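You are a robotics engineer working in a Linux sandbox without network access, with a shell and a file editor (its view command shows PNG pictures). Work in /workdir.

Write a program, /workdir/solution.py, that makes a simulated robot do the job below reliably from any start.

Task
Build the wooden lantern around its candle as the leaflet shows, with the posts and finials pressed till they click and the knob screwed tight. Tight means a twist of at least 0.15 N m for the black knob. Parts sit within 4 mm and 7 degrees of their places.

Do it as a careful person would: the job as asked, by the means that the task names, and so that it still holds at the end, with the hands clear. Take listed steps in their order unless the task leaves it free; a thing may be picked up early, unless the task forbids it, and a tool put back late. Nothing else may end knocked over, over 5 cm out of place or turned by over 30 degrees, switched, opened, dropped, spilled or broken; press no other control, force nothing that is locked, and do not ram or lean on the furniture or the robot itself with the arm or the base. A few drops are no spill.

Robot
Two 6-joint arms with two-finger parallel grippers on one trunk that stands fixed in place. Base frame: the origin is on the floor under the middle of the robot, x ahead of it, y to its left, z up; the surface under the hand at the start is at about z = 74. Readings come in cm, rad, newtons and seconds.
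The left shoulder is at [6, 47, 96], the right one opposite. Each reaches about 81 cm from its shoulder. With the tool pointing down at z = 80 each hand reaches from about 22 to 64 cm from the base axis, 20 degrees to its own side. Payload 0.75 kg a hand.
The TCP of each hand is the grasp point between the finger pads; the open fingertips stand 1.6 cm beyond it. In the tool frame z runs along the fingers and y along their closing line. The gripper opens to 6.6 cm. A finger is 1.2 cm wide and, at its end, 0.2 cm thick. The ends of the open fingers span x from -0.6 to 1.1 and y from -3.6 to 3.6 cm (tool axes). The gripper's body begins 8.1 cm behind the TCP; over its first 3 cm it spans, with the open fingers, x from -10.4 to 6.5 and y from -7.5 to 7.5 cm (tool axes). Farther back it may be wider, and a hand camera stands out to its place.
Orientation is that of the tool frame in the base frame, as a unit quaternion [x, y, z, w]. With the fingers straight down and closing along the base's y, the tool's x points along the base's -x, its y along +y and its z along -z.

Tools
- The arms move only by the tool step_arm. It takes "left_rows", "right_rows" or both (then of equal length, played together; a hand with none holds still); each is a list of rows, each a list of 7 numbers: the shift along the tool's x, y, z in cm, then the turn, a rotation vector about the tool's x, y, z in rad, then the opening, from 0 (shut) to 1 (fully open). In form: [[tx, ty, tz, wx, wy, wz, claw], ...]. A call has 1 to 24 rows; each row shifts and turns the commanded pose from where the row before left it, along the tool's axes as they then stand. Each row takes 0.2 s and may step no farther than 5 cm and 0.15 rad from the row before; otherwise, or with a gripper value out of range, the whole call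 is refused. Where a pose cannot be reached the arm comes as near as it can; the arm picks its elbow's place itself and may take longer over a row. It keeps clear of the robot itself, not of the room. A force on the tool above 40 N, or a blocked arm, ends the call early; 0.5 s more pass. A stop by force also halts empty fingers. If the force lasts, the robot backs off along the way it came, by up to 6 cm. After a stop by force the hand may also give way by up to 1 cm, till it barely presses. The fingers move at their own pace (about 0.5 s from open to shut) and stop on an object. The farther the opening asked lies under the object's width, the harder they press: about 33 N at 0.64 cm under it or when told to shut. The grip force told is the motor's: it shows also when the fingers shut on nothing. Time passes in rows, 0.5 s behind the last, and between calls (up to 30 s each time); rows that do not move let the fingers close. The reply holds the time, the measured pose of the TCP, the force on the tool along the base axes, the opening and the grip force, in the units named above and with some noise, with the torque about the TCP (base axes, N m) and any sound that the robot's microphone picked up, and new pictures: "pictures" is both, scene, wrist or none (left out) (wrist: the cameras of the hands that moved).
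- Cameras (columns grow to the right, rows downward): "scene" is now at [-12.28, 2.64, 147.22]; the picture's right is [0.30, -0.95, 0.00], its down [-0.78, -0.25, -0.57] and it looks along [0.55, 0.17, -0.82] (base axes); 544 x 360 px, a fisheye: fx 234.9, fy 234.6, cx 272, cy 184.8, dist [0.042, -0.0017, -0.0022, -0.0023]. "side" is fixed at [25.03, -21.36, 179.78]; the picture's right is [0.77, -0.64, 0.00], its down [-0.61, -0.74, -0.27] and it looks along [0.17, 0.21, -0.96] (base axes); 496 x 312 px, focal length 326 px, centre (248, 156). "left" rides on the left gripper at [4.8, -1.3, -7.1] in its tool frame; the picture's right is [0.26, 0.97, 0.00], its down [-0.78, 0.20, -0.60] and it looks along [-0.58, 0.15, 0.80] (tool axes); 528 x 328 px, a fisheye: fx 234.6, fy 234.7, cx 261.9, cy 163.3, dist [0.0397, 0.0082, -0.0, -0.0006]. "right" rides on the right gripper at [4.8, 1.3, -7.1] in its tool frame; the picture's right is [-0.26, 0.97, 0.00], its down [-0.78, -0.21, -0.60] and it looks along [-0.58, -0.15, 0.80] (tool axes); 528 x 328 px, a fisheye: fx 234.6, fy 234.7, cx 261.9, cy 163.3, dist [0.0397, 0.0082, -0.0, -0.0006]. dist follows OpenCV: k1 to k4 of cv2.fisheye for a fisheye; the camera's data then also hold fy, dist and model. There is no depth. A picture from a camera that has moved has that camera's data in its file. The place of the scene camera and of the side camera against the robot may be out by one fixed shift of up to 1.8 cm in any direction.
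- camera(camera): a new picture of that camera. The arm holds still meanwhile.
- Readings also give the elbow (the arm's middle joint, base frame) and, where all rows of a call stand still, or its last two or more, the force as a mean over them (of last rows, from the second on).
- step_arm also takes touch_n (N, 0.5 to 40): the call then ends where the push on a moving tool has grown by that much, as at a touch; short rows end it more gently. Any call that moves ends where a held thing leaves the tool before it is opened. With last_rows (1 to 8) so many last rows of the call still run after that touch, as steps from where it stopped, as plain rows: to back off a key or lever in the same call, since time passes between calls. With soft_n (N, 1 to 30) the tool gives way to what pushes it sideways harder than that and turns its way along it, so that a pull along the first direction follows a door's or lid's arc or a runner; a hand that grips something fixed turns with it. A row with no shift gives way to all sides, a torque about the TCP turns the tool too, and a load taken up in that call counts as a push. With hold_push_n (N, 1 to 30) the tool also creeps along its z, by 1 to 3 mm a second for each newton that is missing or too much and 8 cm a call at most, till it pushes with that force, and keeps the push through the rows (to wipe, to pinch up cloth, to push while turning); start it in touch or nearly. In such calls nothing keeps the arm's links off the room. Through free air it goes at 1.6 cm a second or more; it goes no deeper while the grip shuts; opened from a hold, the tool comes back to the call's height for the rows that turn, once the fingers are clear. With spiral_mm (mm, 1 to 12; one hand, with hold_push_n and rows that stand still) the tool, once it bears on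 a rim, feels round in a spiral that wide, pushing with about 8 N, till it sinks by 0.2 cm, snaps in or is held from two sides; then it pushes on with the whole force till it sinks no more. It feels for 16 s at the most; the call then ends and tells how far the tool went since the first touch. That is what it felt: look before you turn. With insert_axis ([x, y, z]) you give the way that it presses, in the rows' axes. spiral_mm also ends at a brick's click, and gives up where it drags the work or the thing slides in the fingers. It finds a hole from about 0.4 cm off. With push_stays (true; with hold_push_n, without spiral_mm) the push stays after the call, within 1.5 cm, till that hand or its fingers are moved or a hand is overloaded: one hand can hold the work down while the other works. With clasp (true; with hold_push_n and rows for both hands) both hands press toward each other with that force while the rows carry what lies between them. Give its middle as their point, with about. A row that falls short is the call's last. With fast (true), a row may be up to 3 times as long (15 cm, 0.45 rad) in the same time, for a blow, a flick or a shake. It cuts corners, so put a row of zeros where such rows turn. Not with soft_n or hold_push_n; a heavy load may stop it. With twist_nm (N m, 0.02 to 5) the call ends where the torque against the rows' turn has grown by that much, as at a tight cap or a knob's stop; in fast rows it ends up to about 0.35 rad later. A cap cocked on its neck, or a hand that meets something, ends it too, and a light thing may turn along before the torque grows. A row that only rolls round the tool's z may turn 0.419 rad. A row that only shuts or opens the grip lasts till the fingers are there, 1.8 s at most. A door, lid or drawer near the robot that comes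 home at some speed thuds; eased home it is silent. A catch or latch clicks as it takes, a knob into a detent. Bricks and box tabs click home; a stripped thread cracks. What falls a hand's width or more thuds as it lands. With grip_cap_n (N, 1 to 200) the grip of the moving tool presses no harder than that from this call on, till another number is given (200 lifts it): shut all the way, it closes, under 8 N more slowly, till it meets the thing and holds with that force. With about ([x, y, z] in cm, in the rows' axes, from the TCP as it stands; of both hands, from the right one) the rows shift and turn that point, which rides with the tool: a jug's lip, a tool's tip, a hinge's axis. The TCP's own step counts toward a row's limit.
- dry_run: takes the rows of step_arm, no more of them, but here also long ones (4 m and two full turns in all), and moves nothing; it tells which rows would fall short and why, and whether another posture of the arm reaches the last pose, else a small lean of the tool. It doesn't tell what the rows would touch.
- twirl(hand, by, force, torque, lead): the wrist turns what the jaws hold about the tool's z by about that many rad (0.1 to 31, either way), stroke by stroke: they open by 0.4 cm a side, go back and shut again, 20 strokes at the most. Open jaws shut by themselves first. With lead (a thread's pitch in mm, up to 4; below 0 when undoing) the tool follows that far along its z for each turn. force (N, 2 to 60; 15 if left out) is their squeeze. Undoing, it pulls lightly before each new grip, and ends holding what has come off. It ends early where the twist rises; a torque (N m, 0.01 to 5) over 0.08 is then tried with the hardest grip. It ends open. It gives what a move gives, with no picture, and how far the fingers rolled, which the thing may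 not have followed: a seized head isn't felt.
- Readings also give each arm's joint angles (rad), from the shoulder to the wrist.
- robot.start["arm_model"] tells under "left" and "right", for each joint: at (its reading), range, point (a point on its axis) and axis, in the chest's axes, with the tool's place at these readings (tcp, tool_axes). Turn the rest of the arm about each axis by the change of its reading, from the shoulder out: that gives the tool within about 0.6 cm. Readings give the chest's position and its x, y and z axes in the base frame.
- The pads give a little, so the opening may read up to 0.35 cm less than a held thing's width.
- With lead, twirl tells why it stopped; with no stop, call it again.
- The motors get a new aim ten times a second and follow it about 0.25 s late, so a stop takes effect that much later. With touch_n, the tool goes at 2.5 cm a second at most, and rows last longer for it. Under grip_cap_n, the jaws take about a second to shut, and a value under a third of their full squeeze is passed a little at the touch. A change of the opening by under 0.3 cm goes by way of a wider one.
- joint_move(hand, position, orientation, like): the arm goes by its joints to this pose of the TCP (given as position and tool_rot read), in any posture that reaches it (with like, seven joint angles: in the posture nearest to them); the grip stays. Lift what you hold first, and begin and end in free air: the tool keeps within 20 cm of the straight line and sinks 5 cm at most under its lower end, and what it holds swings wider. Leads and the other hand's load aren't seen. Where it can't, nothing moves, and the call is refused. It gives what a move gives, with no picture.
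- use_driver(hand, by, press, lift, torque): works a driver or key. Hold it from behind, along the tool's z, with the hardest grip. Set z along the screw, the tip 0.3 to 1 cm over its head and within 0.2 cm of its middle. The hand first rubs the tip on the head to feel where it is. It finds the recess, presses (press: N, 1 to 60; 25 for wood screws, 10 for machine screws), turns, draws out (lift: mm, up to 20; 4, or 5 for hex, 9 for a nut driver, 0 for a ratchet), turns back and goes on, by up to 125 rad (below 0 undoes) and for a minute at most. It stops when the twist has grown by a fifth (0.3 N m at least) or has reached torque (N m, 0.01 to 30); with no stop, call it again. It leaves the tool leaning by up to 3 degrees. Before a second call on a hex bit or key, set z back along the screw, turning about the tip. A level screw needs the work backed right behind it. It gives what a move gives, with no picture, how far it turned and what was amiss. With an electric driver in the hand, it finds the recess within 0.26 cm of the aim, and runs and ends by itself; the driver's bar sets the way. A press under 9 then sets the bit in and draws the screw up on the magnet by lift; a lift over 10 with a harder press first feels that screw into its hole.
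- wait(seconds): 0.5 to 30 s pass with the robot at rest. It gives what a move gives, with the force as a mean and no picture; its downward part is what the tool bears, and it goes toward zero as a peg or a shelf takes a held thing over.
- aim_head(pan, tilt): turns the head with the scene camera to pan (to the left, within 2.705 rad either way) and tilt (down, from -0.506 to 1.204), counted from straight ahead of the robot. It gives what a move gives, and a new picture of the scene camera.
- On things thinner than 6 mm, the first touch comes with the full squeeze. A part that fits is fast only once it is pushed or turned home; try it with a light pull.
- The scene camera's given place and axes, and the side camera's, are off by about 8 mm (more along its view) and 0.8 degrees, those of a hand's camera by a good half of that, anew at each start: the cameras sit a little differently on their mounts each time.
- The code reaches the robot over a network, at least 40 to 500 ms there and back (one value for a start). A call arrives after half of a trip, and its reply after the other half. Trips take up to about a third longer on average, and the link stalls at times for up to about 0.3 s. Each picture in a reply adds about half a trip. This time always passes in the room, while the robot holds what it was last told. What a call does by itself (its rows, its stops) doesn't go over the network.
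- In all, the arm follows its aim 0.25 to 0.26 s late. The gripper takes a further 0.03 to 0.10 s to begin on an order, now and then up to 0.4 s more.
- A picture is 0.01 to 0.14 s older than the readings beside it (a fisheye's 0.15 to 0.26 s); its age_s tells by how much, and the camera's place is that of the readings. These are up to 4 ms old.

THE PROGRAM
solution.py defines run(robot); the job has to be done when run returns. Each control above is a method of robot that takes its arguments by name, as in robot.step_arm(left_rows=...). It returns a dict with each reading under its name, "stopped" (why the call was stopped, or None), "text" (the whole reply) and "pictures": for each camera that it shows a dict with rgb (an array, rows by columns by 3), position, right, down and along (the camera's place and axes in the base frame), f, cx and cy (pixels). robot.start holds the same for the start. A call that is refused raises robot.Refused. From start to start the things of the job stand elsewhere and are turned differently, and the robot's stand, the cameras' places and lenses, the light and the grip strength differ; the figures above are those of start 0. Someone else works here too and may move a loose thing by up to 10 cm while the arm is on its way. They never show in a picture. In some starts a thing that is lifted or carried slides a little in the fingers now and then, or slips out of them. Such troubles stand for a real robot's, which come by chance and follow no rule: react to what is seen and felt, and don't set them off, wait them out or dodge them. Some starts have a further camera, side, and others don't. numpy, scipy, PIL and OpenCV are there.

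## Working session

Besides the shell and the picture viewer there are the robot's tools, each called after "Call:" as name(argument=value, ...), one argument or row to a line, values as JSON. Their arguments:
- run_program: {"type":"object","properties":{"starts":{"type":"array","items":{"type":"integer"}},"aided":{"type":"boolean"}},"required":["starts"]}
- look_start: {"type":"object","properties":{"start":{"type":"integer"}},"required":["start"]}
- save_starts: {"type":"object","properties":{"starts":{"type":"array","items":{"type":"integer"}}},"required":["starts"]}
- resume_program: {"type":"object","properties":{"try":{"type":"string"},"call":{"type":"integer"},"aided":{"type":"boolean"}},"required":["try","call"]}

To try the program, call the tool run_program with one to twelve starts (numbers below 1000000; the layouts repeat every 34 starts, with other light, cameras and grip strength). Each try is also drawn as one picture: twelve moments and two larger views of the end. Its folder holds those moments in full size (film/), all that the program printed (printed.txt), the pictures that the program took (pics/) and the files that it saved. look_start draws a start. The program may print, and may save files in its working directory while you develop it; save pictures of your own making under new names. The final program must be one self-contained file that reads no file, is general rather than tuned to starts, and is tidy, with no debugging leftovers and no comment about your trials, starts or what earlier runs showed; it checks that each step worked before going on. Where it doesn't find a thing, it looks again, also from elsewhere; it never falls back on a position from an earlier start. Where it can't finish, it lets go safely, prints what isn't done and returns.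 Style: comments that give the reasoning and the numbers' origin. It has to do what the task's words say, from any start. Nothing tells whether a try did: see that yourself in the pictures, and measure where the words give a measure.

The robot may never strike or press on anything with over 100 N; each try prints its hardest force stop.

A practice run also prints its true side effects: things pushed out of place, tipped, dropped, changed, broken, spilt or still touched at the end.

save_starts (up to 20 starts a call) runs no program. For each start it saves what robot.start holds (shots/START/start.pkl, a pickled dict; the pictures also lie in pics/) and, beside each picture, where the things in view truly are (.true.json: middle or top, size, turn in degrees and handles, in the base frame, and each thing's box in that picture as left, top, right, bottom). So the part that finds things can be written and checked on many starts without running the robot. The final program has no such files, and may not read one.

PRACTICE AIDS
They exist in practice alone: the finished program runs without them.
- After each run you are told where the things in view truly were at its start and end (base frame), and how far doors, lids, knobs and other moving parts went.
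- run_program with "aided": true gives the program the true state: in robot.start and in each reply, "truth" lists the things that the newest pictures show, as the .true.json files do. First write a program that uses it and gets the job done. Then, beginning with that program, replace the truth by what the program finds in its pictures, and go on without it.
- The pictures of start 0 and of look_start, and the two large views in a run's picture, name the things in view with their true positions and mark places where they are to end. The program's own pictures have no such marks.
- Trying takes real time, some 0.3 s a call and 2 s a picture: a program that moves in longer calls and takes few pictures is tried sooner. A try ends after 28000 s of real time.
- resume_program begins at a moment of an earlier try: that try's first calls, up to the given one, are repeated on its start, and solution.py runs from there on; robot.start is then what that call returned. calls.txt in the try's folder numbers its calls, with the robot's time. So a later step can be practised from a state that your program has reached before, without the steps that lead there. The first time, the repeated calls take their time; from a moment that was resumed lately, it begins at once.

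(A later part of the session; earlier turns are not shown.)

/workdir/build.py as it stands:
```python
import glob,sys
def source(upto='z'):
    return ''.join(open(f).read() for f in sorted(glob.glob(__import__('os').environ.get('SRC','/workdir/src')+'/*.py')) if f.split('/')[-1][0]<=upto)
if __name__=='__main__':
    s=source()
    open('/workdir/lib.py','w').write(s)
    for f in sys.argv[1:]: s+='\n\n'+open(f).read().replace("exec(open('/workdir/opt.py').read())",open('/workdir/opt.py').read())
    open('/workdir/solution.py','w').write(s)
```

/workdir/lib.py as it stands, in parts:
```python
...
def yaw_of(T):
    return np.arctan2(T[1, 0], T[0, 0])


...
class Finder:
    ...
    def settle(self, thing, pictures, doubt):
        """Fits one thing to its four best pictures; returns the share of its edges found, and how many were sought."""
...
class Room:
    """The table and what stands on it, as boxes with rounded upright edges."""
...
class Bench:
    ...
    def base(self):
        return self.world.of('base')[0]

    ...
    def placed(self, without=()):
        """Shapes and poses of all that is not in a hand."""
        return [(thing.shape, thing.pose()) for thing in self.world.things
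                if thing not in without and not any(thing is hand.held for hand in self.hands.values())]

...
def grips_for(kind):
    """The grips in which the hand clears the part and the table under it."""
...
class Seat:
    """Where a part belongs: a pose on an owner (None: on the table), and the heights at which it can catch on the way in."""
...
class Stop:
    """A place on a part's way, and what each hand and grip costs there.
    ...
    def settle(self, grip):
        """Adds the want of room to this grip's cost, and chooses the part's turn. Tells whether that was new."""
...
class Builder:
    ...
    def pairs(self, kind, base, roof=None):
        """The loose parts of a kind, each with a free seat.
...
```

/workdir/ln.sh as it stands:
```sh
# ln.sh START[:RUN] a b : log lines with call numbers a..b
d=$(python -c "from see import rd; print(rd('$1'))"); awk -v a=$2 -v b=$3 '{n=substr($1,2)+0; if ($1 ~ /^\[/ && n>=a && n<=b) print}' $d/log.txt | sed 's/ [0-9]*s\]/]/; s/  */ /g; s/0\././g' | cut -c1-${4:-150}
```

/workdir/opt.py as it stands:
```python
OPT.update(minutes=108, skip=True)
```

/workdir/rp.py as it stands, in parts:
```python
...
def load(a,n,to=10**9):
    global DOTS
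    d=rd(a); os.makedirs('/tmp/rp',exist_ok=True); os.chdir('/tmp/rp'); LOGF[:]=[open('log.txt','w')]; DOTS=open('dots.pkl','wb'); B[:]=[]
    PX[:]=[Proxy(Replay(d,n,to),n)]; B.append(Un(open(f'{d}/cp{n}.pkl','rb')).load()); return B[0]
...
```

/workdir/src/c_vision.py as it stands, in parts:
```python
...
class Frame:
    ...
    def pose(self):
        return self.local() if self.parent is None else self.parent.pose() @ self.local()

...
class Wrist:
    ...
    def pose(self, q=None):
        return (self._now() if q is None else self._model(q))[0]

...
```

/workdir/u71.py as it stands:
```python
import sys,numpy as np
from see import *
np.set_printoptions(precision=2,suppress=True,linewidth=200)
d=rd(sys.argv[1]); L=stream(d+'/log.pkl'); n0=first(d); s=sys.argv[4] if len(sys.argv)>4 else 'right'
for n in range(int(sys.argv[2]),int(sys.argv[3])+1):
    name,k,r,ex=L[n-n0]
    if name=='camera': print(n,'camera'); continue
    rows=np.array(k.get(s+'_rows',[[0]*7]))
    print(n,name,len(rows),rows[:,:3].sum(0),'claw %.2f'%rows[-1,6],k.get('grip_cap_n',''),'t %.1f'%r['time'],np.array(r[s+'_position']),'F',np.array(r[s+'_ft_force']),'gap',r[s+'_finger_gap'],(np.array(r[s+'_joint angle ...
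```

View /workdir/v/a.png

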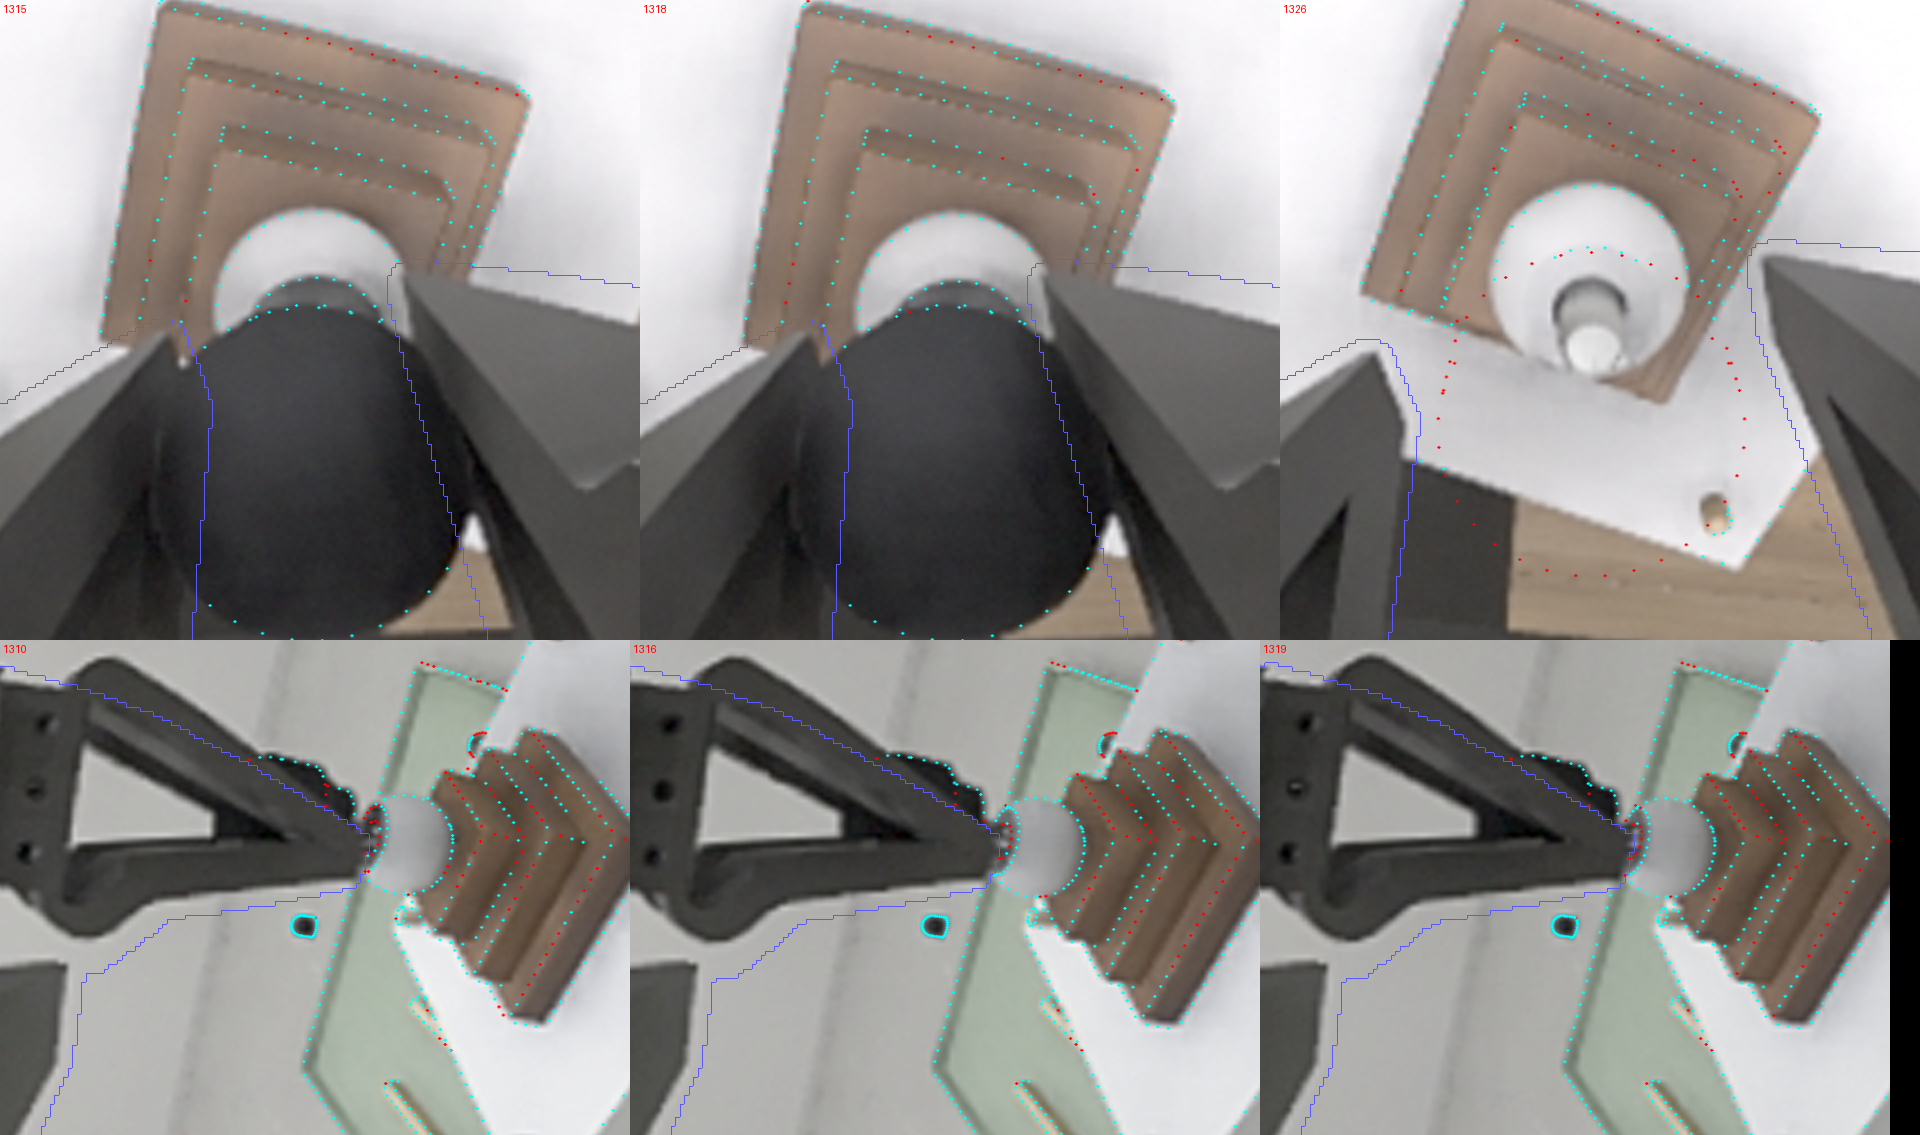

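```bash
cd /workdir; export OMP_NUM_THREADS=1 OPENBLAS_NUM_THREADS=1; d=$(ls -d runs/026_start130); grep -n "=====\|plan \| X " $d/log.txt | sed 's/ [0-9]*s\]/]/; s/  */ /g; s/0\././g' | cut -c1-200 | grep -v "===== [pl]" | head -60; grep "found" $d/log.txt | cut -c1-400
```

```text
1:[0] ===== survey cpu 1 min 0
29:[55] ===== base cpu 38 min 4
30:[55] plan knob left cost 6.0 tilt .1 open 4.3 lean .00 [36.09 2.88 74. ] -> [35.5 23.6 74. ] q [ .82 1.32 -.01 .89 -.22] [ .52 1.94 .08 .74 -2.38]
43:[77] plan finial left cost 5.7 tilt -.1 open 3.1 lean .00 [41.76 2.56 74. ] -> [4. 19.08 74. ] q [.95 1.05 .04 1.05 2.44] [.68 1.59 .01 .94 .31]
59:[104] plan finial left cost 5.0 tilt .0 open 3.1 lean .00 [4.54 18.7 74. ] -> [4. 19.1 74. ] q [ .65 1.66 -.03 .82 -.43] [ .63 1.69 -.03 .8 -.69]
71:[124] plan finial left cost 5.3 tilt .2 open 3.1 lean .00 [5.58 9.44 74. ] -> [44.5 22.11 74. ] q [ .93 1.09 .01 .91 -.22] [ .76 1.45 .11 1.08 -2.55]
83:[145] plan base left cost 1.7 tilt .6 open 2.1 lean .00 [62.58 12.39 73.99] -> [4. 8. 74.] q [ 1.02 .96 .45 .67 -.87] [ .66 1.71 .91 .59 -1.71]
91:[161] plan base left cost .0 tilt .0 open 2.1 lean .00 [4.14 8.27 73.99] -> [4. 8. 74.] q [ .81 1.27 -.04 1.05 -.29] [ .81 1.26 -.03 1.06 -.5 ]
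99:[175] ===== dish cpu 69 min 10
100:[175] plan dish right cost 1.5 tilt .5 open 6.6 lean .00 [ 54.56 -39.79 74.02] -> [4.18 7.95 75.99] q [ .96 1.13 .37 1.3 -2.26] [ .99 .98 .11 .64 -.34]
120:[202] ===== candle cpu 76 min 11
121:[202] plan candle right cost .8 tilt .5 open 5.8 lean .00 [ 58.93 -29.75 74.51] -> [4.17 7.89 76.73] q [ .85 1.14 .49 1.07 -1.63] [ .89 .98 -.11 .72 .11]
140:[230] plan post left cost .6 tilt .3 open 3.4 lean .00 [48.52 33.27 74.51] -> [44.62 2.41 74.89] q [ .38 1.9 .08 .56 -.29] [ .84 1.03 .21 1.06 -.94]
168:[266] plan post left cost .0 tilt .0 open 3.4 lean .00 [53.7 32.72 74.52] -> [45.58 12.38 74.88] q [ .67 1.35 -.03 1.11 -.18] [ .73 1.21 -.04 1.19 2.51]
269:[367] X new Trouble('the left hand cannot reach there') < step add carry_out transfer put insert enter hover joints
328:[429] plan post left cost .0 tilt .0 open 3.4 lean .00 [53.69 32.71 74.57] -> [45.36 14.41 74.9 ] q [ .66 1.36 -.03 1.1 -.15] [ .69 1.29 -.03 1.15 -1.79]
355:[464] plan post left cost .0 tilt .1 open 3.4 lean .00 [58.87 32.19 74.54] -> [31.87 1.16 74.83] q [ .77 1.14 -.02 1.11 -.17] [ .46 1.7 .03 .88 -.54]
380:[498] plan post left cost .3 tilt .3 open 3.4 lean .00 [64.07 31.67 74.53] -> [36.54 19.01 74.89] q [ .83 1.06 .02 .94 -.19] [ .4 1.85 -.42 .88 1.68]
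406:[534] plan panel left cost .7 tilt .3 open 1.9 lean .00 [49.75 46.17 74.5 ] -> [43.17 9.97 75.96] q [ .41 1.66 .31 1.1 -1.8 ] [ .62 1.23 -.34 1.23 1.46]
436:[573] plan panel left cost .0 tilt .1 open 1.9 lean .00 [54.96 45.7 74.52] -> [36.37 7.84 75.93] q [ .56 1.38 .07 1.18 -1.59] [ .51 1.41 .02 1.12 -.48]
470:[617] plan panel left cost .4 tilt .1 open 1.9 lean .00 [6.16 45.19 74.52] -> [4.98 16.62 75.98] q [ .76 1.01 .07 1.36 -1.57] [ .41 1.58 -. 1.05 -.27]
499:[655] plan panel left cost 2.7 tilt .0 open 1.9 lean .17 [65.36 44.65 74.51] -> [34.32 14.51 75.96] q [ .75 1.04 -.04 1.16 1.61] [ .36 1.66 -.03 1.11 -1.95]
533:[696] ===== roof cpu 171 min 36
534:[696] plan roof right cost 2.0 tilt .7 open 2.5 lean .00 [55.59 -8.53 75.74] -> [38.75 12.17 88.98] q [ .88 1.22 .67 .55 -1.17] [ .79 .93 -.03 .67 -.03]
556:[728] plan large block right cost 3.7 tilt .7 open 6.6 lean .00 [ 47.09 -11.55 74.5 ] -> [38.89 12.19 9.4 ] q [ .8 1.54 .99 .66 -1.85] [ .78 .97 -.03 .63 -.04]
612:[791] ===== medium block cpu 189 min 41
613:[791] plan medium block right cost 3.4 tilt .7 open 5.9 lean .00 [ 43.39 -2.1 74.51] -> [38.91 12.19 91.64] q [ .82 1.5 .69 1.1 -2.24] [ .77 .95 -.04 .67 -.04]
645:[833] ===== small block cpu 198 min 43
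646:[833] plan small block right cost 3.7 tilt .7 open 4.6 lean .00 [ 47.93 -3.65 74.51] -> [38.82 12.17 92.87] q [ .74 1.68 -.95 .95 2.25] [ .76 .93 -.04 .7 -.03]
681:[877] ===== bead cpu 206 min 45
682:[877] plan bead left cost .8 tilt -.1 open 3.8 lean .00 [41.04 45.85 74.52] -> [38.81 12.17 94.09] q [ .48 1.98 -. .77 .18] [.37 1.39 .03 1.28 2.49]
685:[883] X new Missing('the bead is not where it was') < step add carry_out transfer begin take approach expect
686:[886] ===== bead cpu 208 min 45
689:[888] plan bead left cost .9 tilt -.1 open 3.8 lean .00 [4.61 45.7 74.5 ] -> [38.8 12.17 94.09] q [ .47 2. -.04 .75 -.04] [.37 1.39 .03 1.28 2.49]
710:[917] ===== knob cpu 216 min 47
711:[917] plan knob left cost 6.9 tilt -.6 open 4.3 lean .00 [35.37 23.66 74.02] -> [43. 38.57 74.5 ] q [ .48 2.22 -1.31 .57 -.81] [ .84 1.39 -.02 1.5 .01]
723:[940] plan knob left cost .2 tilt .0 open 4.3 lean .00 [43.06 38.61 74.5 ] -> [38.74 12.15 95.91] q [ .49 1.96 -.03 .68 -.76] [ .43 1.23 -.03 1.47 -2.44]
815:[1071] ===== finial cpu 237 min 64
816:[1071] X new Trouble('no hand can bring the finial to its place') < step add plan
817:[1071] ===== finial cpu 240 min 64
818:[1071] X new Trouble('no hand can bring the finial to its place') < step add plan
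819:[1071] ===== finial cpu 244 min 64
820:[1071] X new Trouble('no hand can bring the finial to its place') < step add plan
821:[1071] ===== finial cpu 248 min 64
822:[1071] X new Trouble('no hand can bring the finial to its place') < step add plan
823:[1071] ===== finial cpu 252 min 64
824:[1071] X new Trouble('no hand can bring the finial to its place') < step add plan
825:[1071] ===== finial cpu 256 min 64
826:[1071] X new Trouble('no hand can bring the finial to its place') < step add plan
827:[1076] ===== finial cpu 260 min 65
828:[1076] X new Trouble('no hand can bring the finial to its place') < step add plan
829:[1076] ===== finial cpu 265 min 65
830:[1076] X new Trouble('no hand can bring the finial to its place') < step add plan
831:[1076] ===== finial cpu 268 min 65
832:[1076] X new Trouble('no hand can bring the finial to its place') < step add plan
833:[1076] ===== finial cpu 272 min 65
834:[1076] X new Trouble('no hand can bring the finial to its place') < step add plan
835:[1076] ===== finial cpu 276 min 65
836:[1076] X new Trouble('no hand can bring the finial to its place') < step add plan
837:[1076] ===== finial cpu 280 min 65
[41 98s] found 11 of 12 [('roo', 55.6, -8.5), ('can', 58.9, -29.6), ('med', 43.4, -20.0), ('fin', 42.4, -26.0), ('fin', 50.6, 9.4), ('fin', 32.7, -19.5), ('sma', 47.9, -30.6), ('dis', 54.6, -39.8), ('fin', 41.7, 2.6), ('bea', 41.1, 45.6), ('kno', 36.1, 2.9)]
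[44 120s] found 0 of 1 []
[47 130s] found 0 of 1 []
[49 136s] found 0 of 1 []
[53 154s] found 0 of 1 []
[55 162s] found 0 of 1 []
[728 1259s] found 1 of 1 [('lar', 47.1, -11.5)]
[888 1487s] found 1 of 1 [('bea', 40.6, 45.7)]
```

```bash
cd /workdir; cat src/a_*.py | sed -n 60,189p; cat rp.py
```

```text
def upright(place, yaw=0.0):
    return pose(place, about_z(yaw))


def inverse(T):
    return pose(-T[:3, 3] @ T[:3, :3], T[:3, :3].T)


def carry(T, points):
    return np.asarray(points) @ T[:3, :3].T + T[:3, 3]


def nudged(T, step):
    """T shifted by step[:3] and turned about its own origin by step[3:], along its parent's axes."""
    return pose(T[:3, 3] + step[:3], turn(step[3:]) @ T[:3, :3])


def shifted(T, step):
    return pose(T[:3, 3] + step, T[:3, :3])


def step_to(T1, T0):
    """The step that nudges T0 into T1."""
    return np.concatenate([T1[:3, 3] - T0[:3, 3], turn_of(T1[:3, :3] @ T0[:3, :3].T)])


def yaw_of(T):
    return np.arctan2(T[1, 0], T[0, 0])


def wrap(angle, period=2 * np.pi):
    return (angle + period / 2) % period - period / 2


def ramp(value, low, high):
    return np.clip((value - low) / (high - low), 0, 1)


def norm(v):
    return np.sqrt((np.asarray(v, float) ** 2).sum(-1))


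def unit(v):
    return v / (norm(v)[..., None] + 1e-12)


def cross(a, b):
    return a[..., [1, 2, 0]] * b[..., [2, 0, 1]] - a[..., [2, 0, 1]] * b[..., [1, 2, 0]]


def skew(v):
    return np.array([[0, -v[2], v[1]], [v[2], 0, -v[0]], [-v[1], v[0], 0]])


def spread(shift, height, lean, yaw):
    """Standard deviations of a pose: sideways, up, tipping and turning."""
    return np.array([shift, shift, height, lean, lean, yaw], float)


def tool_axes(heading, tilt, roll=0.0):
    """Fingers down, tipped forward by tilt towards heading, then rolled about themselves."""
    return about_z(heading) @ about_y(-tilt) @ np.diag([-1.0, 1, -1]) @ about_z(roll)


# ---------------------------------------------------------------- the arm as its motors read it

# Link lengths and joint ranges are those of robot.start['arm_model'], with the signs of the
# right arm; the third of the seven readings belongs to a joint that these arms do not have.
SHOULDER = {'left': np.array([6.0, 47, 96]), 'right': np.array([6.0, -47, 96])}
UPPER_ARM, FOREARM, HAND_LENGTH = np.array([5.95, 0, 30]), 30.0, 19.97
CRANK = np.arctan2(UPPER_ARM[0], UPPER_ARM[2])
LOWEST = np.array([-3.05, -1.81, 0.035, -3.05, -1.83, -3.05])
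HIGHEST = np.array([3.05, 1.22, 3.10, 3.05, 2.19, 3.05])
READINGS = [0, 1, 3, 4, 5, 6]
SIGNS = {'left': np.array([-1, 1, 1, -1, 1, -1]), 'right': np.ones(6)}


def linkage(side, q):
    """The tool's pose, and a point and the direction of each joint's axis."""
    waist = about_z(q[0])
    upper = waist @ about_y(q[1])
    fore = upper @ about_y(q[2])
    rolled = fore @ about_z(q[3])
    tool = rolled @ about_y(q[4]) @ about_z(q[5])
    elbow = SHOULDER[side] + upper @ UPPER_ARM
    wrist = elbow + fore[:, 2] * FOREARM
    points = np.array([SHOULDER[side], SHOULDER[side], elbow, wrist, wrist, wrist])
    axes = np.array([UP, waist[:, 1], waist[:, 1], fore[:, 2], rolled[:, 1], tool[:, 2]])
    return pose(wrist + tool[:, 2] * HAND_LENGTH, tool), points, axes


def jacobian(side, q):
    """How each joint shifts and turns the tool."""
    tool, points, axes = linkage(side, q)
    return np.vstack([cross(axes, tool[:3, 3] - points).T, axes.T])


def joints_for(side, T):
    """Joint angles for any number of tool poses, elbow up and wrist bent forward."""
    wrist = T[..., :3, 3] - T[..., :3, 2] * HAND_LENGTH - SHOULDER[side]
    upper = norm(UPPER_ARM)
    bend = np.arccos(np.clip((norm(wrist) ** 2 - upper ** 2 - FOREARM ** 2) / (2 * upper * FOREARM), -1, 1))
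    waist = np.arctan2(wrist[..., 1], wrist[..., 0])
    pitch = (np.arctan2(norm(wrist[..., :2]), wrist[..., 2]) + bend
             - np.arctan2(FOREARM * np.sin(bend), upper + FOREARM * np.cos(bend)))
    c, s, cp, sp = (f(angle)[..., None] for angle in (waist, pitch) for f in (np.cos, np.sin))
    out, y, up = c * T[..., 0, :3] + s * T[..., 1, :3], c * T[..., 1, :3] - s * T[..., 0, :3], T[..., 2, :3]
    x, z = cp * out - sp * up, sp * out + cp * up   # the tool's axes along the forearm's
    return np.stack([waist, pitch - bend - CRANK, bend + CRANK, np.arctan2(y[..., 2], x[..., 2]),
                     np.arccos(np.clip(z[..., 2], -1, 1)), np.arctan2(z[..., 1], -z[..., 0])], -1)


def strain(q):
    """What a posture costs: nothing when easy, without bound near a joint's stop or a straight elbow or wrist."""
    bend, twist, pitch, roll = q[..., 2] - CRANK, abs(q[..., 3]), q[..., 4], abs(q[..., 5])
    cost = (3 * ramp(-bend, -0.9, -0.4) ** 2 + 3 * ramp(-pitch, -0.7, -0.2) ** 2 + 0.3 * twist ** 2
            + ramp(roll, 2.6, 2.9) + 2 * ramp(q[..., 1] - HIGHEST[1], -0.13, -0.03))
    spare = np.minimum(q - LOWEST, HIGHEST - q) - [0.12, 0.03, 0.12, 0.12, 0.12, 0.12]   # the shoulder's stop bounds the reach
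    allowed = (spare > 0).all(-1) & (bend > 0.4) & (bend < 2.4) & (pitch > 0.2) & (twist < 1.9)
    return np.where(allowed, cost, np.inf)


def loads(side, q):
    """The weight on each joint, from how far out the arm's mass lies from its axis; about 1 at full stretch."""
    T, points, axes = linkage(side, q)
    masses = [0.4 * points[1] + 0.6 * points[2], 0.6 * points[2] + 0.4 * points[3], (points[3] + T[:3, 3]) / 2]
    beyond = np.array([np.sum(masses[k:], 0) - (3 - k) * point for k, point in zip((0, 0, 1, 2, 2, 2), points)])
    return -cross(axes, beyond)[:, 2] / 60
# replay of a recorded run through the present code: replay('42', from_cp, to_call) -> builder, {call: picture}
import build,sys,time,pickle,os,glob,traceback,types
from see import rd,pics
from PIL import Image
src=build.source()+'\n'+open('/workdir/harness.py').read().replace("exec(open('/workdir/opt.py').read())","")
exec(compile(src,'/workdir/lib_rp','exec')); open('/workdir/lib_rp','w').write(src)
class Done(BaseException): pass
class Replay:
    class Refused(Exception): pass
    def __init__(s,d,n,to):
        s.L,s.n0,s.P=pics(d); s.n=n; s.to=to; s.start=s.get(n)
    def get(s,n):
        r=dict(s.L[n-s.n0][2]); r['pictures']={c:{**p,'rgb':np.array(Image.open(s.P[n][c]).convert('RGB'))} for c,p in r['pictures'].items()}; return r
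    def __getattr__(s,name):
        def call(**k):
            s.n+=1
            if s.n>s.to or s.n-s.n0>=len(s.L): raise Done('end')
            if s.L[s.n-s.n0][0]!=name: raise Done(f'diverged at {s.n}: {name} / {s.L[s.n-s.n0][0]}')
            return s.get(s.n)
        return call
def load(a,n,to=10**9):
    global DOTS
    d=rd(a); os.makedirs('/tmp/rp',exist_ok=True); os.chdir('/tmp/rp'); LOGF[:]=[open('log.txt','w')]; DOTS=open('dots.pkl','wb'); B[:]=[]
    PX[:]=[Proxy(Replay(d,n,to),n)]; B.append(Un(open(f'{d}/cp{n}.pkl','rb')).load()); return B[0]
SEEN={}
def keep(p,bench,hand,*a,**k): p.poses={t:t.pose() for t in bench.world.things}; p.hand=hand.pose(); p.rgb=PX[0].r.get(PX[0].n)['pictures'][hand.side]['rgb']; SEEN[PX[0].n]=p
hook(Bench,'look',None,keep)
def replay(a,n,to=10**9):
    b=load(a,n,to); SEEN.clear()
    try: b.build()
    except (Done,Trouble) as e: print('stopped',PX[0].n,repr(e))
    os.chdir('/workdir'); return b,dict(SEEN)
def panel(p,things=None,box=None,sc=3,gamma=.8,label=''):
    im=(255*(p.rgb/255.)**gamma).astype(np.uint8)
    pts=[(s.spots,s.hit&(abs(((s.found-s.spots)*s.across).sum(1))<1.1) if hasattr(s,'found') and len(s.found)==len(s.spots) else np.zeros(s.count,bool)) for t,s in p.sights.items() if (things is None or t in things) and s.count and hasattr(s,'spots')]
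    if box is None:
        a=np.vstack([x for x,_ in pts]); c=(a.min(0)+a.max(0))/2; h=max((a.max(0)-a.min(0)).max()/2+15,40); box=[*(c-h),*(c+h)]; sc=500/(2*h)
    x0,y0,x1,y1=box; M=np.array([[sc,0,(0.5-x0)*sc-.5],[0,sc,(0.5-y0)*sc-.5]]); size=(int((x1-x0)*sc+.5),int((y1-y0)*sc+.5))
    im=cv2.warpAffine(im,M,size,flags=cv2.INTER_CUBIC); fr=cv2.warpAffine(p.free,M,size,flags=cv2.INTER_NEAREST)
    cv2.drawContours(im,cv2.findContours(fr,cv2.RETR_LIST,cv2.CHAIN_APPROX_NONE)[0],-1,(90,90,255),1)
    for s,g in pts:
        for q,ok in zip(s@M[:,:2].T+M[:,2],g): cv2.circle(im,tuple(np.round(q*16).astype(int).tolist()),28,(0,255,255) if ok else (255,0,0),-1,cv2.LINE_AA,4)
    cv2.putText(im,str(label),(4,16),0,.55,(255,255,0),2); return im
def show(ims,cols=3):
    h,w=max(i.shape[0] for i in ims),max(i.shape[1] for i in ims); ims=[np.pad(i,((0,h-i.shape[0]),(0,w-i.shape[1]),(0,0))) for i in ims]
    ims+=[ims[0]*0]*(-len(ims)%cols); Image.fromarray(np.vstack([np.hstack(ims[k:k+cols]) for k in range(0,len(ims),cols)])).save('/workdir/v/a.png')
```

```bash
cd /workdir; export OMP_NUM_THREADS=1 OPENBLAS_NUM_THREADS=1; sh ln.sh 130 266 429 110 | awk 'NR<=52 || (NR>92 && NR<125)'; cat > u82.py <<'EOF'
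from rp import *
b=load('130',1071); os.chdir('/workdir'); bench=b.bench; print(bench.base.pose()[:3,3],yaw_of(bench.base.pose()))
roof=[p for p in b.fitted if p.kind=='roof'][0]
for part,seat in b.pairs('finial',bench.base,roof):
    room=Room(bench.placed([part])); end=Stop(seat,b.planner.hands,room); now=Stop(Seat('finial',None,part.pose(),[1.3]),b.planner.hands,room)
    r=end.costs.copy()
    for g in range(len(end.costs)): end.settle(g); now.settle(g)
    n=len(grips_for('finial')); print(part.pose()[:3,3],seat.pose()[:3,3])
    print(' tilts',np.array([g.tilt for g in grips_for('finial')]))
    for h in range(2): print(' reach',r[h*n:h*n+n].round(1),'\n room',end.costs[h*n:h*n+n].round(1))
    print(' now',now.costs.min())
EOF
python u82.py | sed 's/  */ /g; s/0\././g' | cut -c1-260
```

```text
[266] ===== post cpu 87 min 14
[266] plan post left cost .0 tilt .0 open 3.4 lean .00 [53.7 32.72 74.52] -> [45.58 12.38 74.88] q [ .67 1.35 
[269] look l .74 post .82/61 off [ .03 -.1 -11.22]
[272] look l .67 post .70/72 off [-.1 -.01 -8.05]
[274] look l .82 post .92/48 off [-.06 .15 .04]
[276] look l .81 post .88/48 off [.02 .18 .12]
[278] look l .81 post .84/48 off [.04 .14 .13]
[279] shut 1.9 200
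[281] look l .78 post .66/30 in -3,1,-9
[284] look l .93 post .66/31 miss -11,11,319/7,16,5 in 0,-6,-11
[285] look r .85 post .80/34 miss -14,11,314/6,22,12 in -4,-1,-17
[286] hover 0 miss 74,37,290/-2,-6,1 aim 43,35
[287] sink .70 up .07 miss 60,50,217/-3,-6,-1
[288] sink .70 up .09 miss 45,48,149/-4,1,1
[289] sink .70 up .48 miss 49,50,118/-5,-1,2
[290] sink -1.08 up -.08 miss 38,59,170/-1,3,0
[290] felt [. . .]
[291] hover 0 miss 1,-2,153/0,-2,2 aim 0,0
[292] look l .93 post .70/33 miss 0,-4,159/0,-1,8 in -3,-7,-17
[293] look r .84 post .73/33 miss 1,-3,162/0,0,11 in -3,-8,-18
[294] sink .74 up .40 miss 10,-3,114/-2,-2,12
[295] look l .95 post .85/33 miss 9,-3,119/-3,0,26 in -2,-12,-20
[296] look r .85 post .69/33 miss 8,-2,118/-3,1,31 in -3,-10,-21
[297] hover 1 miss -7,26,94/1,2,-2 aim -4,1
[298] look l .92 post .84/32 miss 4,0,96/-6,2,-4 in -1,-13,-20
[299] look r .84 post .70/32 miss 5,1,96/-6,2,0 in -1,-13,-20
[300] sink .57 up .18 miss 6,0,92/-5,2,0
[301] look l .94 post .83/30 miss 4,-1,95/-7,3,-6 in 0,-15,-20
[302] look r .85 post .70/32 miss 4,-1,93/-7,4,-2 in -1,-13,-21
[303] hover 2 miss -1,24,118/3,4,-10 aim -4,2
[304] look l .93 post .87/30 miss 7,2,120/-2,-3,-12 in 4,-15,-15
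[305] look r .84 post .70/33 miss 5,2,118/-3,0,-7 in 2,-13,-18
[306] sink .55 up .24 miss 4,4,99/-2,1,-7
[307] look l .94 post .87/30 miss 5,-1,102/-2,0,-14 in 4,-16,-16
[308] look r .84 post .73/32 miss 4,0,100/-2,2,-8 in 2,-13,-18
[309] hover 3 miss -7,16,120/2,1,-3 aim -9,1
[310] look l .94 post .90/30 miss 4,0,122/0,0,-15 in 3,-16,-17
[311] look r .84 post .73/32 miss 3,1,120/0,2,-11 in 3,-14,-19
[312] hover 4 miss -15,-22,156/-9,-3,-10 aim -9,1
[313] hover 5 miss -24,-10,136/1,3,-12 aim -9,1
[314] look l .88 post .90/29 miss -24,-23,140/1,4,-17 in 4,-16,-18
[315] look r .83 post .63/33 miss -24,-24,140/1,3,-14 in 4,-16,-17
[316] hover 6 miss -12,-3,148/1,2,-11 aim -9,1
[317] look l .90 post .86/29 miss -11,-9,153/1,2,-14 in 4,-17,-17
[318] trace post .83 -6,2,-1,-2,37,0
[318] look r .84 post .82/32 miss -12,-13,151/-8,-44,-12 in 3,-15,29
[319] hover 7 miss -8,-1,138/-3,0,-6 aim -9,1
[320] trace post .83 -3,-2,0,3,-44,0
[320] look l .93 post .83/30 miss -7,0,139/8,44,-7 in 4,-18,-16
[321] trace post .79 -16,1,0,-1,12,0
[321] look r .83 post .69/32 miss -23,1,137/5,34,-5 in -11,-16,-5
[322] sink .53 up .26 miss -11,5,101/4,30,-5
[360] look l .93 post .94/36 miss 12,-5,109/6,-17,55 in 30,-13,39
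[361] look r .85 post .61/33 miss 9,-5,106/6,-13,56 in 28,-10,36
[362] hover 16 miss -1,5,130/-2,2,-45 aim 9,14
[363] trace base .80 -43,76,-1,-3,-7,-101
[363] look l .92 post .97/37 miss 10,-4,131/4,14,58 in 26,-11,33
[364] look r .84 post .89/33 miss 11,-4,130/4,13,55 in 26,-11,34
[365] hover 17 miss -18,4,131/0,3,-46 aim 8,14
[366] trace base .91 35,62,1,0,3,-88
[366] look l .92 post .87/37 miss -75,1,131/-2,-3,44 in 27,-12,35
[367] look r .85 post .86/33 miss -74,0,130/-2,-4,39 in 28,-11,36
[367] X new Trouble('the left hand cannot reach there') < step add carry_out transfer put insert enter hover j
[369] look l .84 post .87/37 miss -87,1,392/2,-2,37 in 28,-12,38
[373] look l .79 post .68/37 in 26,-15,40
[374] look r .89 post .87/23 in 27,-15,41
[375] hover 0 aim 833,1776
[376] sink .70 up .09 
[377] sink .70 up .16 
[378] sink .70 up .60 
[379] sink -1.20 up .06 
[379] felt [. . .]
[380] hover 0 aim 833,1831
[381] look l .83 post .89/36 in 45,-19,67
[382] look r .88 post .97/23 in 47,-21,72
[383] hover 1 aim 835,1826
[384] hover 2 aim 835,1826
[385] look l .84 post .95/21 in 48,-21,73
[386] look r .88 post .74/23 in 49,-22,76
[387] sink .55 up .49 
[388] look l .83 post .87/22 in 66,-22,99
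[389] look r .87 post .87/23 in 66,-22,102
[390] hover 3 aim 836,1827
[391] look l .87 post .82/22 in 68,-23,104
[39.1 12.39 74.04] -.5281561202493636
[39.96 19.18 73.98] [37.19 19.48 9.52]
 tilts [-1.3 -1.2 -1.1 -1. -.9 -.8 -.7 -.6 -.5 -.4 -.3 -.2 -.1 . .1 .2 .3 .4 .5 .6 .7 .8 .9 1. 1.1 1.2 1.3 -1.45 -1.45 -1.7 -1.7 -2. -2.
 -2.3 1.45 1.45 1.7 1.7 2. 2. 2.3 2.3 ]
 reach [.5 .5 .3 .3 .2 .2 .1 .1 . . . . . . . . . . . .1 .1 .2 .2 .3 .3 .5 .5 .7 .7 1. 1. 1.5 1.5 inf .7 .7 1. 1. 2. 2. inf inf] 
 room [2.1 1.9 1.8 1.7 1.7 1.6 1.6 1.5 1.5 1.4 1.4 1.4 1.4 1.4 1.4 1.4 1.4 1.4 1.5 1.5 1.6 1.6 1.7 1.7 1.8 1.9 2.1 2.4 2.1 3.8 3.3 inf inf inf 2.4 2.1 4.4 3.5 inf inf inf inf]
 reach [2.6 2.6 2.6 3. 4. inf inf inf inf inf inf inf inf inf inf inf inf inf inf inf inf inf 3.6 3.3 2.9 2.6 2.6 5.1 4.4 inf inf inf inf inf 4.8 4.3 inf inf inf inf inf inf] 
 room [ inf 1.8 inf 11.6 inf inf inf inf inf inf inf inf inf inf inf inf inf inf inf inf inf inf inf inf inf 12. inf inf inf inf inf inf inf inf inf inf inf inf inf
 inf inf inf]
 now inf
[44.61 22.09 74. ] [46.22 14.21 9.6 ]
 tilts [-1.3 -1.2 -1.1 -1. -.9 -.8 -.7 -.6 -.5 -.4 -.3 -.2 -.1 . .1 .2 .3 .4 .5 .6 .7 .8 .9 1. 1.1 1.2 1.3 -1.45 -1.45 -1.7 -1.7 -2. -2.
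 -2.3 1.45 1.45 1.7 1.7 2. 2. 2.3 2.3 ]
 reach [.8 .7 .6 .5 .4 .3 .3 .2 .1 . . . . . . . . . . .2 .3 .3 .4 .5 .6 .7 .8 1. 1. 1.5 1.5 2.1 2.1 inf 1. 1. 1.4 1.4 2. 2. inf inf] 
 room [2.3 2.2 2.1 2. 1.9 1.8 1.8 1.7 1.6 1.5 1.5 1.4 1.4 1.5 1.4 1.4 1.4 1.5 1.5 1.7 1.8 1.8 1.9 2. 2.1 2.2 2.4 2.6 2.5 inf 5.2 inf inf inf 2.6 2.5 inf 5.1 inf inf inf inf]
 reach [2.6 2.5 2.7 2.8 3.3 inf inf inf inf inf inf inf inf inf inf inf inf inf inf inf inf inf 3.4 3. 3. 2.6 2.6 3.1 2.8 inf inf inf inf inf 3. 2.8 inf inf inf inf inf inf] 
 room [ inf 9. 6. 11.4 inf inf inf inf inf inf inf inf inf inf inf inf inf inf inf inf inf inf inf inf inf 1. inf inf inf inf inf inf inf inf inf inf inf inf inf
 inf inf inf]
 now .11516184584770088
[ 32.93 -19.57 74.01] [31.92 1.45 9.49]
 tilts [-1.3 -1.2 -1.1 -1. -.9 -.8 -.7 -.6 -.5 -.4 -.3 -.2 -.1 . .1 .2 .3 .4 .5 .6 .7 .8 .9 1. 1.1 1.2 1.3 -1.45 -1.45 -1.7 -1.7 -2. -2.
 -2.3 1.45 1.45 1.7 1.7 2. 2. 2.3 2.3 ]
 reach [.6 .5 .5 .4 .3 .3 .2 .1 .1 . . . . . . . . . .1 .1 .2 .2 .3 .4 .5 .5 .6 .7 .7 1.1 1.1 1.7 1.7 inf .7 .7 1.1 1.1 1.8 1.8 inf inf] 
 room [inf 3.4 1.8 1.8 1.7 1.7 1.6 1.5 1.5 1.4 1.4 1.4 1.4 1.4 1.4 1.4 1.4 1.4 1.5 1.5 1.6 1.7 1.7 1.8 1.8 1.9 2. inf inf inf inf inf inf inf 2.2 2.1 inf inf inf inf inf inf]
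 reach [1.1 1. .8 .7 .5 .3 .2 .1 .3 2.3 inf inf inf inf inf inf inf 1.8 .2 . .1 .3 .5 .7 .8 .9 1.1 1.4 1.4 1.9 1.9 inf inf inf 1.4 1.4 1.9 1.9 inf inf inf inf] 
 room [inf 2.7 2.1 2.1 1.9 1.8 1.6 1.5 1.7 3.7 inf inf inf inf inf inf inf 3.2 1.6 1.4 1.6 1.7 1.9 2.1 2.3 2.6 2.9 inf inf inf inf inf inf inf 3.2 3.1 inf inf inf inf inf inf]
 now 3.372751037880627e-06
[ 42.46 -26.01 74.52] [4.95 5.18 9.56]
 tilts [-1.3 -1.2 -1.1 -1. -.9 -.8 -.7 -.6 -.5 -.4 -.3 -.2 -.1 . .1 .2 .3 .4 .5 .6 .7 .8 .9 1. 1.1 1.2 1.3 -1.45 -1.45 -1.7 -1.7 -2. -2.
 -2.3 1.45 1.45 1.7 1.7 2. 2. 2.3 2.3 ]
 reach [.9 .8 .7 .6 .5 .4 .3 .2 . . . . .1 1.2 .2 . . . . .2 .3 .4 .5 .6 .7 .8 .9 1.1 1.1 1.7 1.7 inf inf inf 1.1 1.1 1.7 1.7 inf inf inf inf] 
 room [2.3 2.2 2. 1.9 1.9 1.8 1.7 1.6 1.6 1.8 1.8 1.6 1.6 2.7 2.2 1.9 2. 1.7 1.5 1.6 1.7 1.8 1.9 1.9 2. 2.2 2.3 inf 2.5 inf inf inf inf inf 7.7 2.5 inf inf inf inf inf inf]
 reach [1.3 1.1 .9 .7 .5 .3 .2 .1 .4 2.1 inf inf inf inf inf inf inf 1.5 .1 . .2 .3 .5 .6 .8 1.1 1.3 1.6 1.6 2.1 2.1 inf inf inf 1.6 1.6 2.1 2.1 inf inf inf inf] 
 room [2.7 2.5 2.2 2. 1.9 1.7 1.6 1.5 1.8 3.5 inf inf inf inf inf inf inf 2.9 1.5 1.4 1.6 1.7 1.9 2. 2.2 2.4 2.7 3. 2.9 3.8 3.5 inf inf inf 3. 2.9 3.6 3.5 inf inf inf inf]
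 now 1.4903475160444028e-05
```

```bash
cd /workdir; export OMP_NUM_THREADS=1 OPENBLAS_NUM_THREADS=1; for s in 126 127 128 131 132 133 143 147; do echo == $s; grep " X \|  ! " runs/026_start$s/log.txt | grep -v "heard: snap'\]" | sed 's/ [0-9]*s\]/]/; s/  */ /g; s/0\././g' | cut -c1-190; done
```

```text
== 126
[703] X new Missing('the knob is not where it was') < step add carry_out transfer begin take approach expect
== 127
== 128
[840] ! step_arm ['stopped in row 2 (right hand): the force on the tool passed its limit at 40 N (the readings are from after the stop); the commanded pose is now the measured one']
[840] X new Trouble('the right arm was stopped: stopped in row 2 (right hand): the force on the tool passed its limit at 40 N (the readings are from after the stop); the commanded pose is no
== 131
== 132
[492] ! step_arm ['stopped in row 10 (right hand): the held thing left the tool; the commanded pose is now the measured one']
[492] X new Trouble('the right arm was stopped: stopped in row 10 (right hand): the held thing left the tool; the commanded pose is now the measured one') < step add carry_out transfer put t
[498] X recover Missing('the roof is not where it was') < recover confirm
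[904] X new Trouble('the finial has not clicked') < step add
[976] ! step_arm ['heard: snap', 'stopped in row 10 (right hand): the held thing left the tool; the commanded pose is now the measured one']
[976] X new Trouble('the right arm was stopped: stopped in row 10 (right hand): the held thing left the tool; the commanded pose is now the measured one') < step add carry_out transfer put i
== 133
[225] X new Trouble('the post has not clicked') < step add
[1004] X new Missing('the finial is not where it was') < step add carry_out transfer begin take
== 143
[89] X new Missing('the large block is not where it was') < step move_base make_room carry_out transfer begin take approach expect
[1113] X new Trouble('the finial lies on its side') < step add carry_out transfer begin take approach
== 147
[689] X new Missing('the bead is not where it was') < step add carry_out transfer begin take approach expect
[928] X new Trouble('the finial lies on its side') < step add carry_out transfer begin take approach
```

```bash
cd /workdir; export OMP_NUM_THREADS=1 OPENBLAS_NUM_THREADS=1; sh ln.sh 128 825 846 150; python u71.py 128 836 843; echo; sh ln.sh 132 880 925 130 | cut -c1-130; sh ln.sh 132 968 985 130; echo; sh ln.sh 133 992 1015 140
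```

```text
[829] look r .78 fini .91/22 off [-.06 .11 -3.23]
[832] look r .77 fini .94/23 off [ .04 .1 -2.31]
[834] look r .79 fini .94/25 off [ .19 .05 -1.06]
[836] look r .80 fini .94/25 off [ .17 .03 -1.04]
[838] look r .79 fini .94/25 off [ .17 .03 -1.04]
[839] shut 2.53 6
[840] ! step_arm ['stopped in row 2 (right hand): the force on the tool passed its limit at 40 N (the readings are from after the stop); the commanded
[840] X new Trouble('the right arm was stopped: stopped in row 2 (right hand): the force on the tool passed its limit at 40 N (the readings are from a
[844] ===== finial cpu 174 min 47
[844] plan finial right cost 4.4 tilt .5 open 3.1 lean .00 [ 33.52 -26.38 74.53] -> [37.41 -.84 9.53] q [ .61 1.83 -.38 1.14 2.57] [ .72 1. .5 1.4 -1.
836 camera
837 step_arm 4 [-0.06  0.01  0.21] claw 0.46  t 1504.4 [ 34.23 -26.54  77.75] F [-1.5  4.4 26.3] gap 3.15 [ 826  590 1833 -387 1143 2566]
838 camera
839 step_arm 2 [0. 0. 0.] claw 0.00 6 t 1510.4 [ 34.01 -26.57  77.73] F [-4.8  3.9 28.4] gap 2.53 [ 827  588 1836 -382 1145 2564]
840 step_arm 2 [0. 0. 0.] claw 0.00 200 t 1511.2 [ 34.   -26.59  77.84] F [-1.5 -1.8  0.5] gap 1.42 [ 829  586 1838 -384 1147 2564]
841 step_arm 2 [0. 0. 0.] claw 0.46 200 t 1512.4 [ 33.99 -26.6   77.85] F [-0.9 -1.4  0.6] gap 3.09 [ 829  586 1838 -384 1148 2564]
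842 step_arm 6 [-0.23  0.48 -4.26] claw 0.46  t 1514.2 [ 34.13 -25.12  80.87] F [ 0.3  0.7 -3.7] gap 3.09 [ 845  539 1782 -353 1243 2546]
843 step_arm 2 [0. 0. 0.] claw 1.00 200 t 1515.4 [ 34.14 -25.08  80.9 ] F [ 0.6 -0.3 -4.4] gap 6.6 [ 846  539 1782 -353 1243 2546]

[880] look l .84 fini .58/6 miss 6,-1,53/3,2,0 in 4,-6,-2
[881] hover 2 miss 8,-11,70/-5,2,0 aim -3,1
[882] look r .85 fini 1.00/23 miss -3,-6,66/-4,11,0 in 4,-9,-9
[883] look l .77 fini .81/6 miss -1,-5,62/-5,11,0 in 3,-6,-10
[884] sink .47 up .04 miss -5,-2,40/-4,10,0
[885] sink .70 up .74 miss -1,28,42/7,-2,0
[886] look r .82 fini 1.00/21 miss 4,-1,46/7,0,0 in 3,-9,-13
[887] look l .83 fini .88/7 miss 3,-1,41/6,1,0 in 1,-4,-14
[888] hover 0 miss 26,-13,112/-3,-5,0 aim 0,0
[889] hover 1 miss 25,2,118/3,-6,0 aim 0,0
[890] hover 2 miss 5,-16,70/-6,0,0 aim 0,0
[891] trace base .82 -8,-2,0,1,5,-9
[891] look r .85 fini 1.00/21 miss 1,-5,59/-6,-2,0 in 1,-5,-18
[892] look l .84 fini .83/7 miss 1,-5,56/-6,-2,0 in 0,-3,-19
[893] sink .41 up -.02 miss -4,2,34/-6,-1,0
[894] sink .70 up .66 miss 1,34,34/7,-11,0
[895] press 4 z 92.83 gap 1.61
[896] press 9 z 92.82 gap 1.61
[897] press 15 z 92.13 gap 1.67
[898] look r .83 fini .63/19 miss 6,-3,-26/-1,-2,0 in 2,-6,-16
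[899] look l .85 fini .00/0 miss 5,-3,-26/-1,-2,0 in 2,-6,-16
[903] look r .84 fini .97/30 
[904] look l .85 fini 1.00/17 
[904] left finial miss -1,-2,7/0,0,0
[904] X new Trouble('the finial has not clicked') < step add
[904] ===== finial cpu 235 min 62
[904] plan finial left cost 2.9 tilt .1 open 3.1 lean .00 [26.08 6.81 9.57] -> [26.09 6.83 9.5 ] q [ .33 1.59 -.07 1.19 .89] [.31 
[908] look l .90 fini .93/21 off [ .01 .08 -1.98]
[911] look l .89 fini .93/34 off [ .07 -.02 -2.32]
[913] look l .88 fini .84/39 off [-.04 -.05 -.03]
[914] shut 1.74 6
[915] shut 1.68 200
[916] look l .91 fini 1.00/18 miss -3,3,11/3,-1,0 in 2,-2,4
[917] look r .89 fini 1.00/3 miss -3,1,8/4,-1,0 in 0,1,5
[918] sink .70 up .41 miss -2,-3,5/0,-3,0
[919] sink .09 up .48 miss -2,-9,3/-4,-3,0
[920] press 4 z 92.28 gap 1.63
[921] press 9 z 92.28 gap 1.63
[922] press 15 z 92.26 gap 1.63
[923] look l .88 fini 1.00/9 miss -5,-10,0/-10,-9,0 in -1,-3,6 LOW larg .22/18
[924] look r .87 fini 1.00/3 miss -5,-8,2/-13,-8,0 in 0,-6,3
[968] shut 1.66 200
[970] look r .72 fini .75/28 in 5,0,9
[974] look r .85 fini .79/28 miss -20,-10,192/-2,-16,0 in 7,-3,23
[975] look l .87 fini .45/7 miss -24,-12,174/0,-18,0 in 0,11,26
[976] ! step_arm ['heard: snap', 'stopped in row 10 (right hand): the held thing left the tool; the commanded pose is now the meas
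[976] X new Trouble('the right arm was stopped: stopped in row 10 (right hand): the held thing left the tool; the commanded pose i
[981] ===== finial cpu 259 min 68
[985] ===== end cpu 262 min 69

[993] look l .72 fini 1.00/19 off [ .06 .04 -1.9 ]
[996] look l .66 fini .87/32 off [ .06 -.08 -2.14]
[998] look l .65 fini .79/33 off [ .08 .41 -1.46]
[1000] look l .66 fini .79/34 off [ .07 .41 -1.43]
[1002] look l .66 fini .84/34 off [ .06 .42 -1.42]
[1003] shut .0 6
[1004] shut .0 200
[1004] X new Missing('the finial is not where it was') < step add carry_out transfer begin take
[1008] ===== finial cpu 231 min 66
[1010] look l .66 
[1010] found 1 of 1 [('fin', 33.6, 13.4)]
[1010] plan finial left cost 1.7 tilt .4 open 3.1 lean .00 [33.59 13.35 74. ] -> [45.84 1.5 9.61] q [ .75 1.54 -.4 1.11 2.32] [ .67 1.07 -.1
[1013] look l .78 fini .98/18 off [ .39 -.1 -1.93]
```

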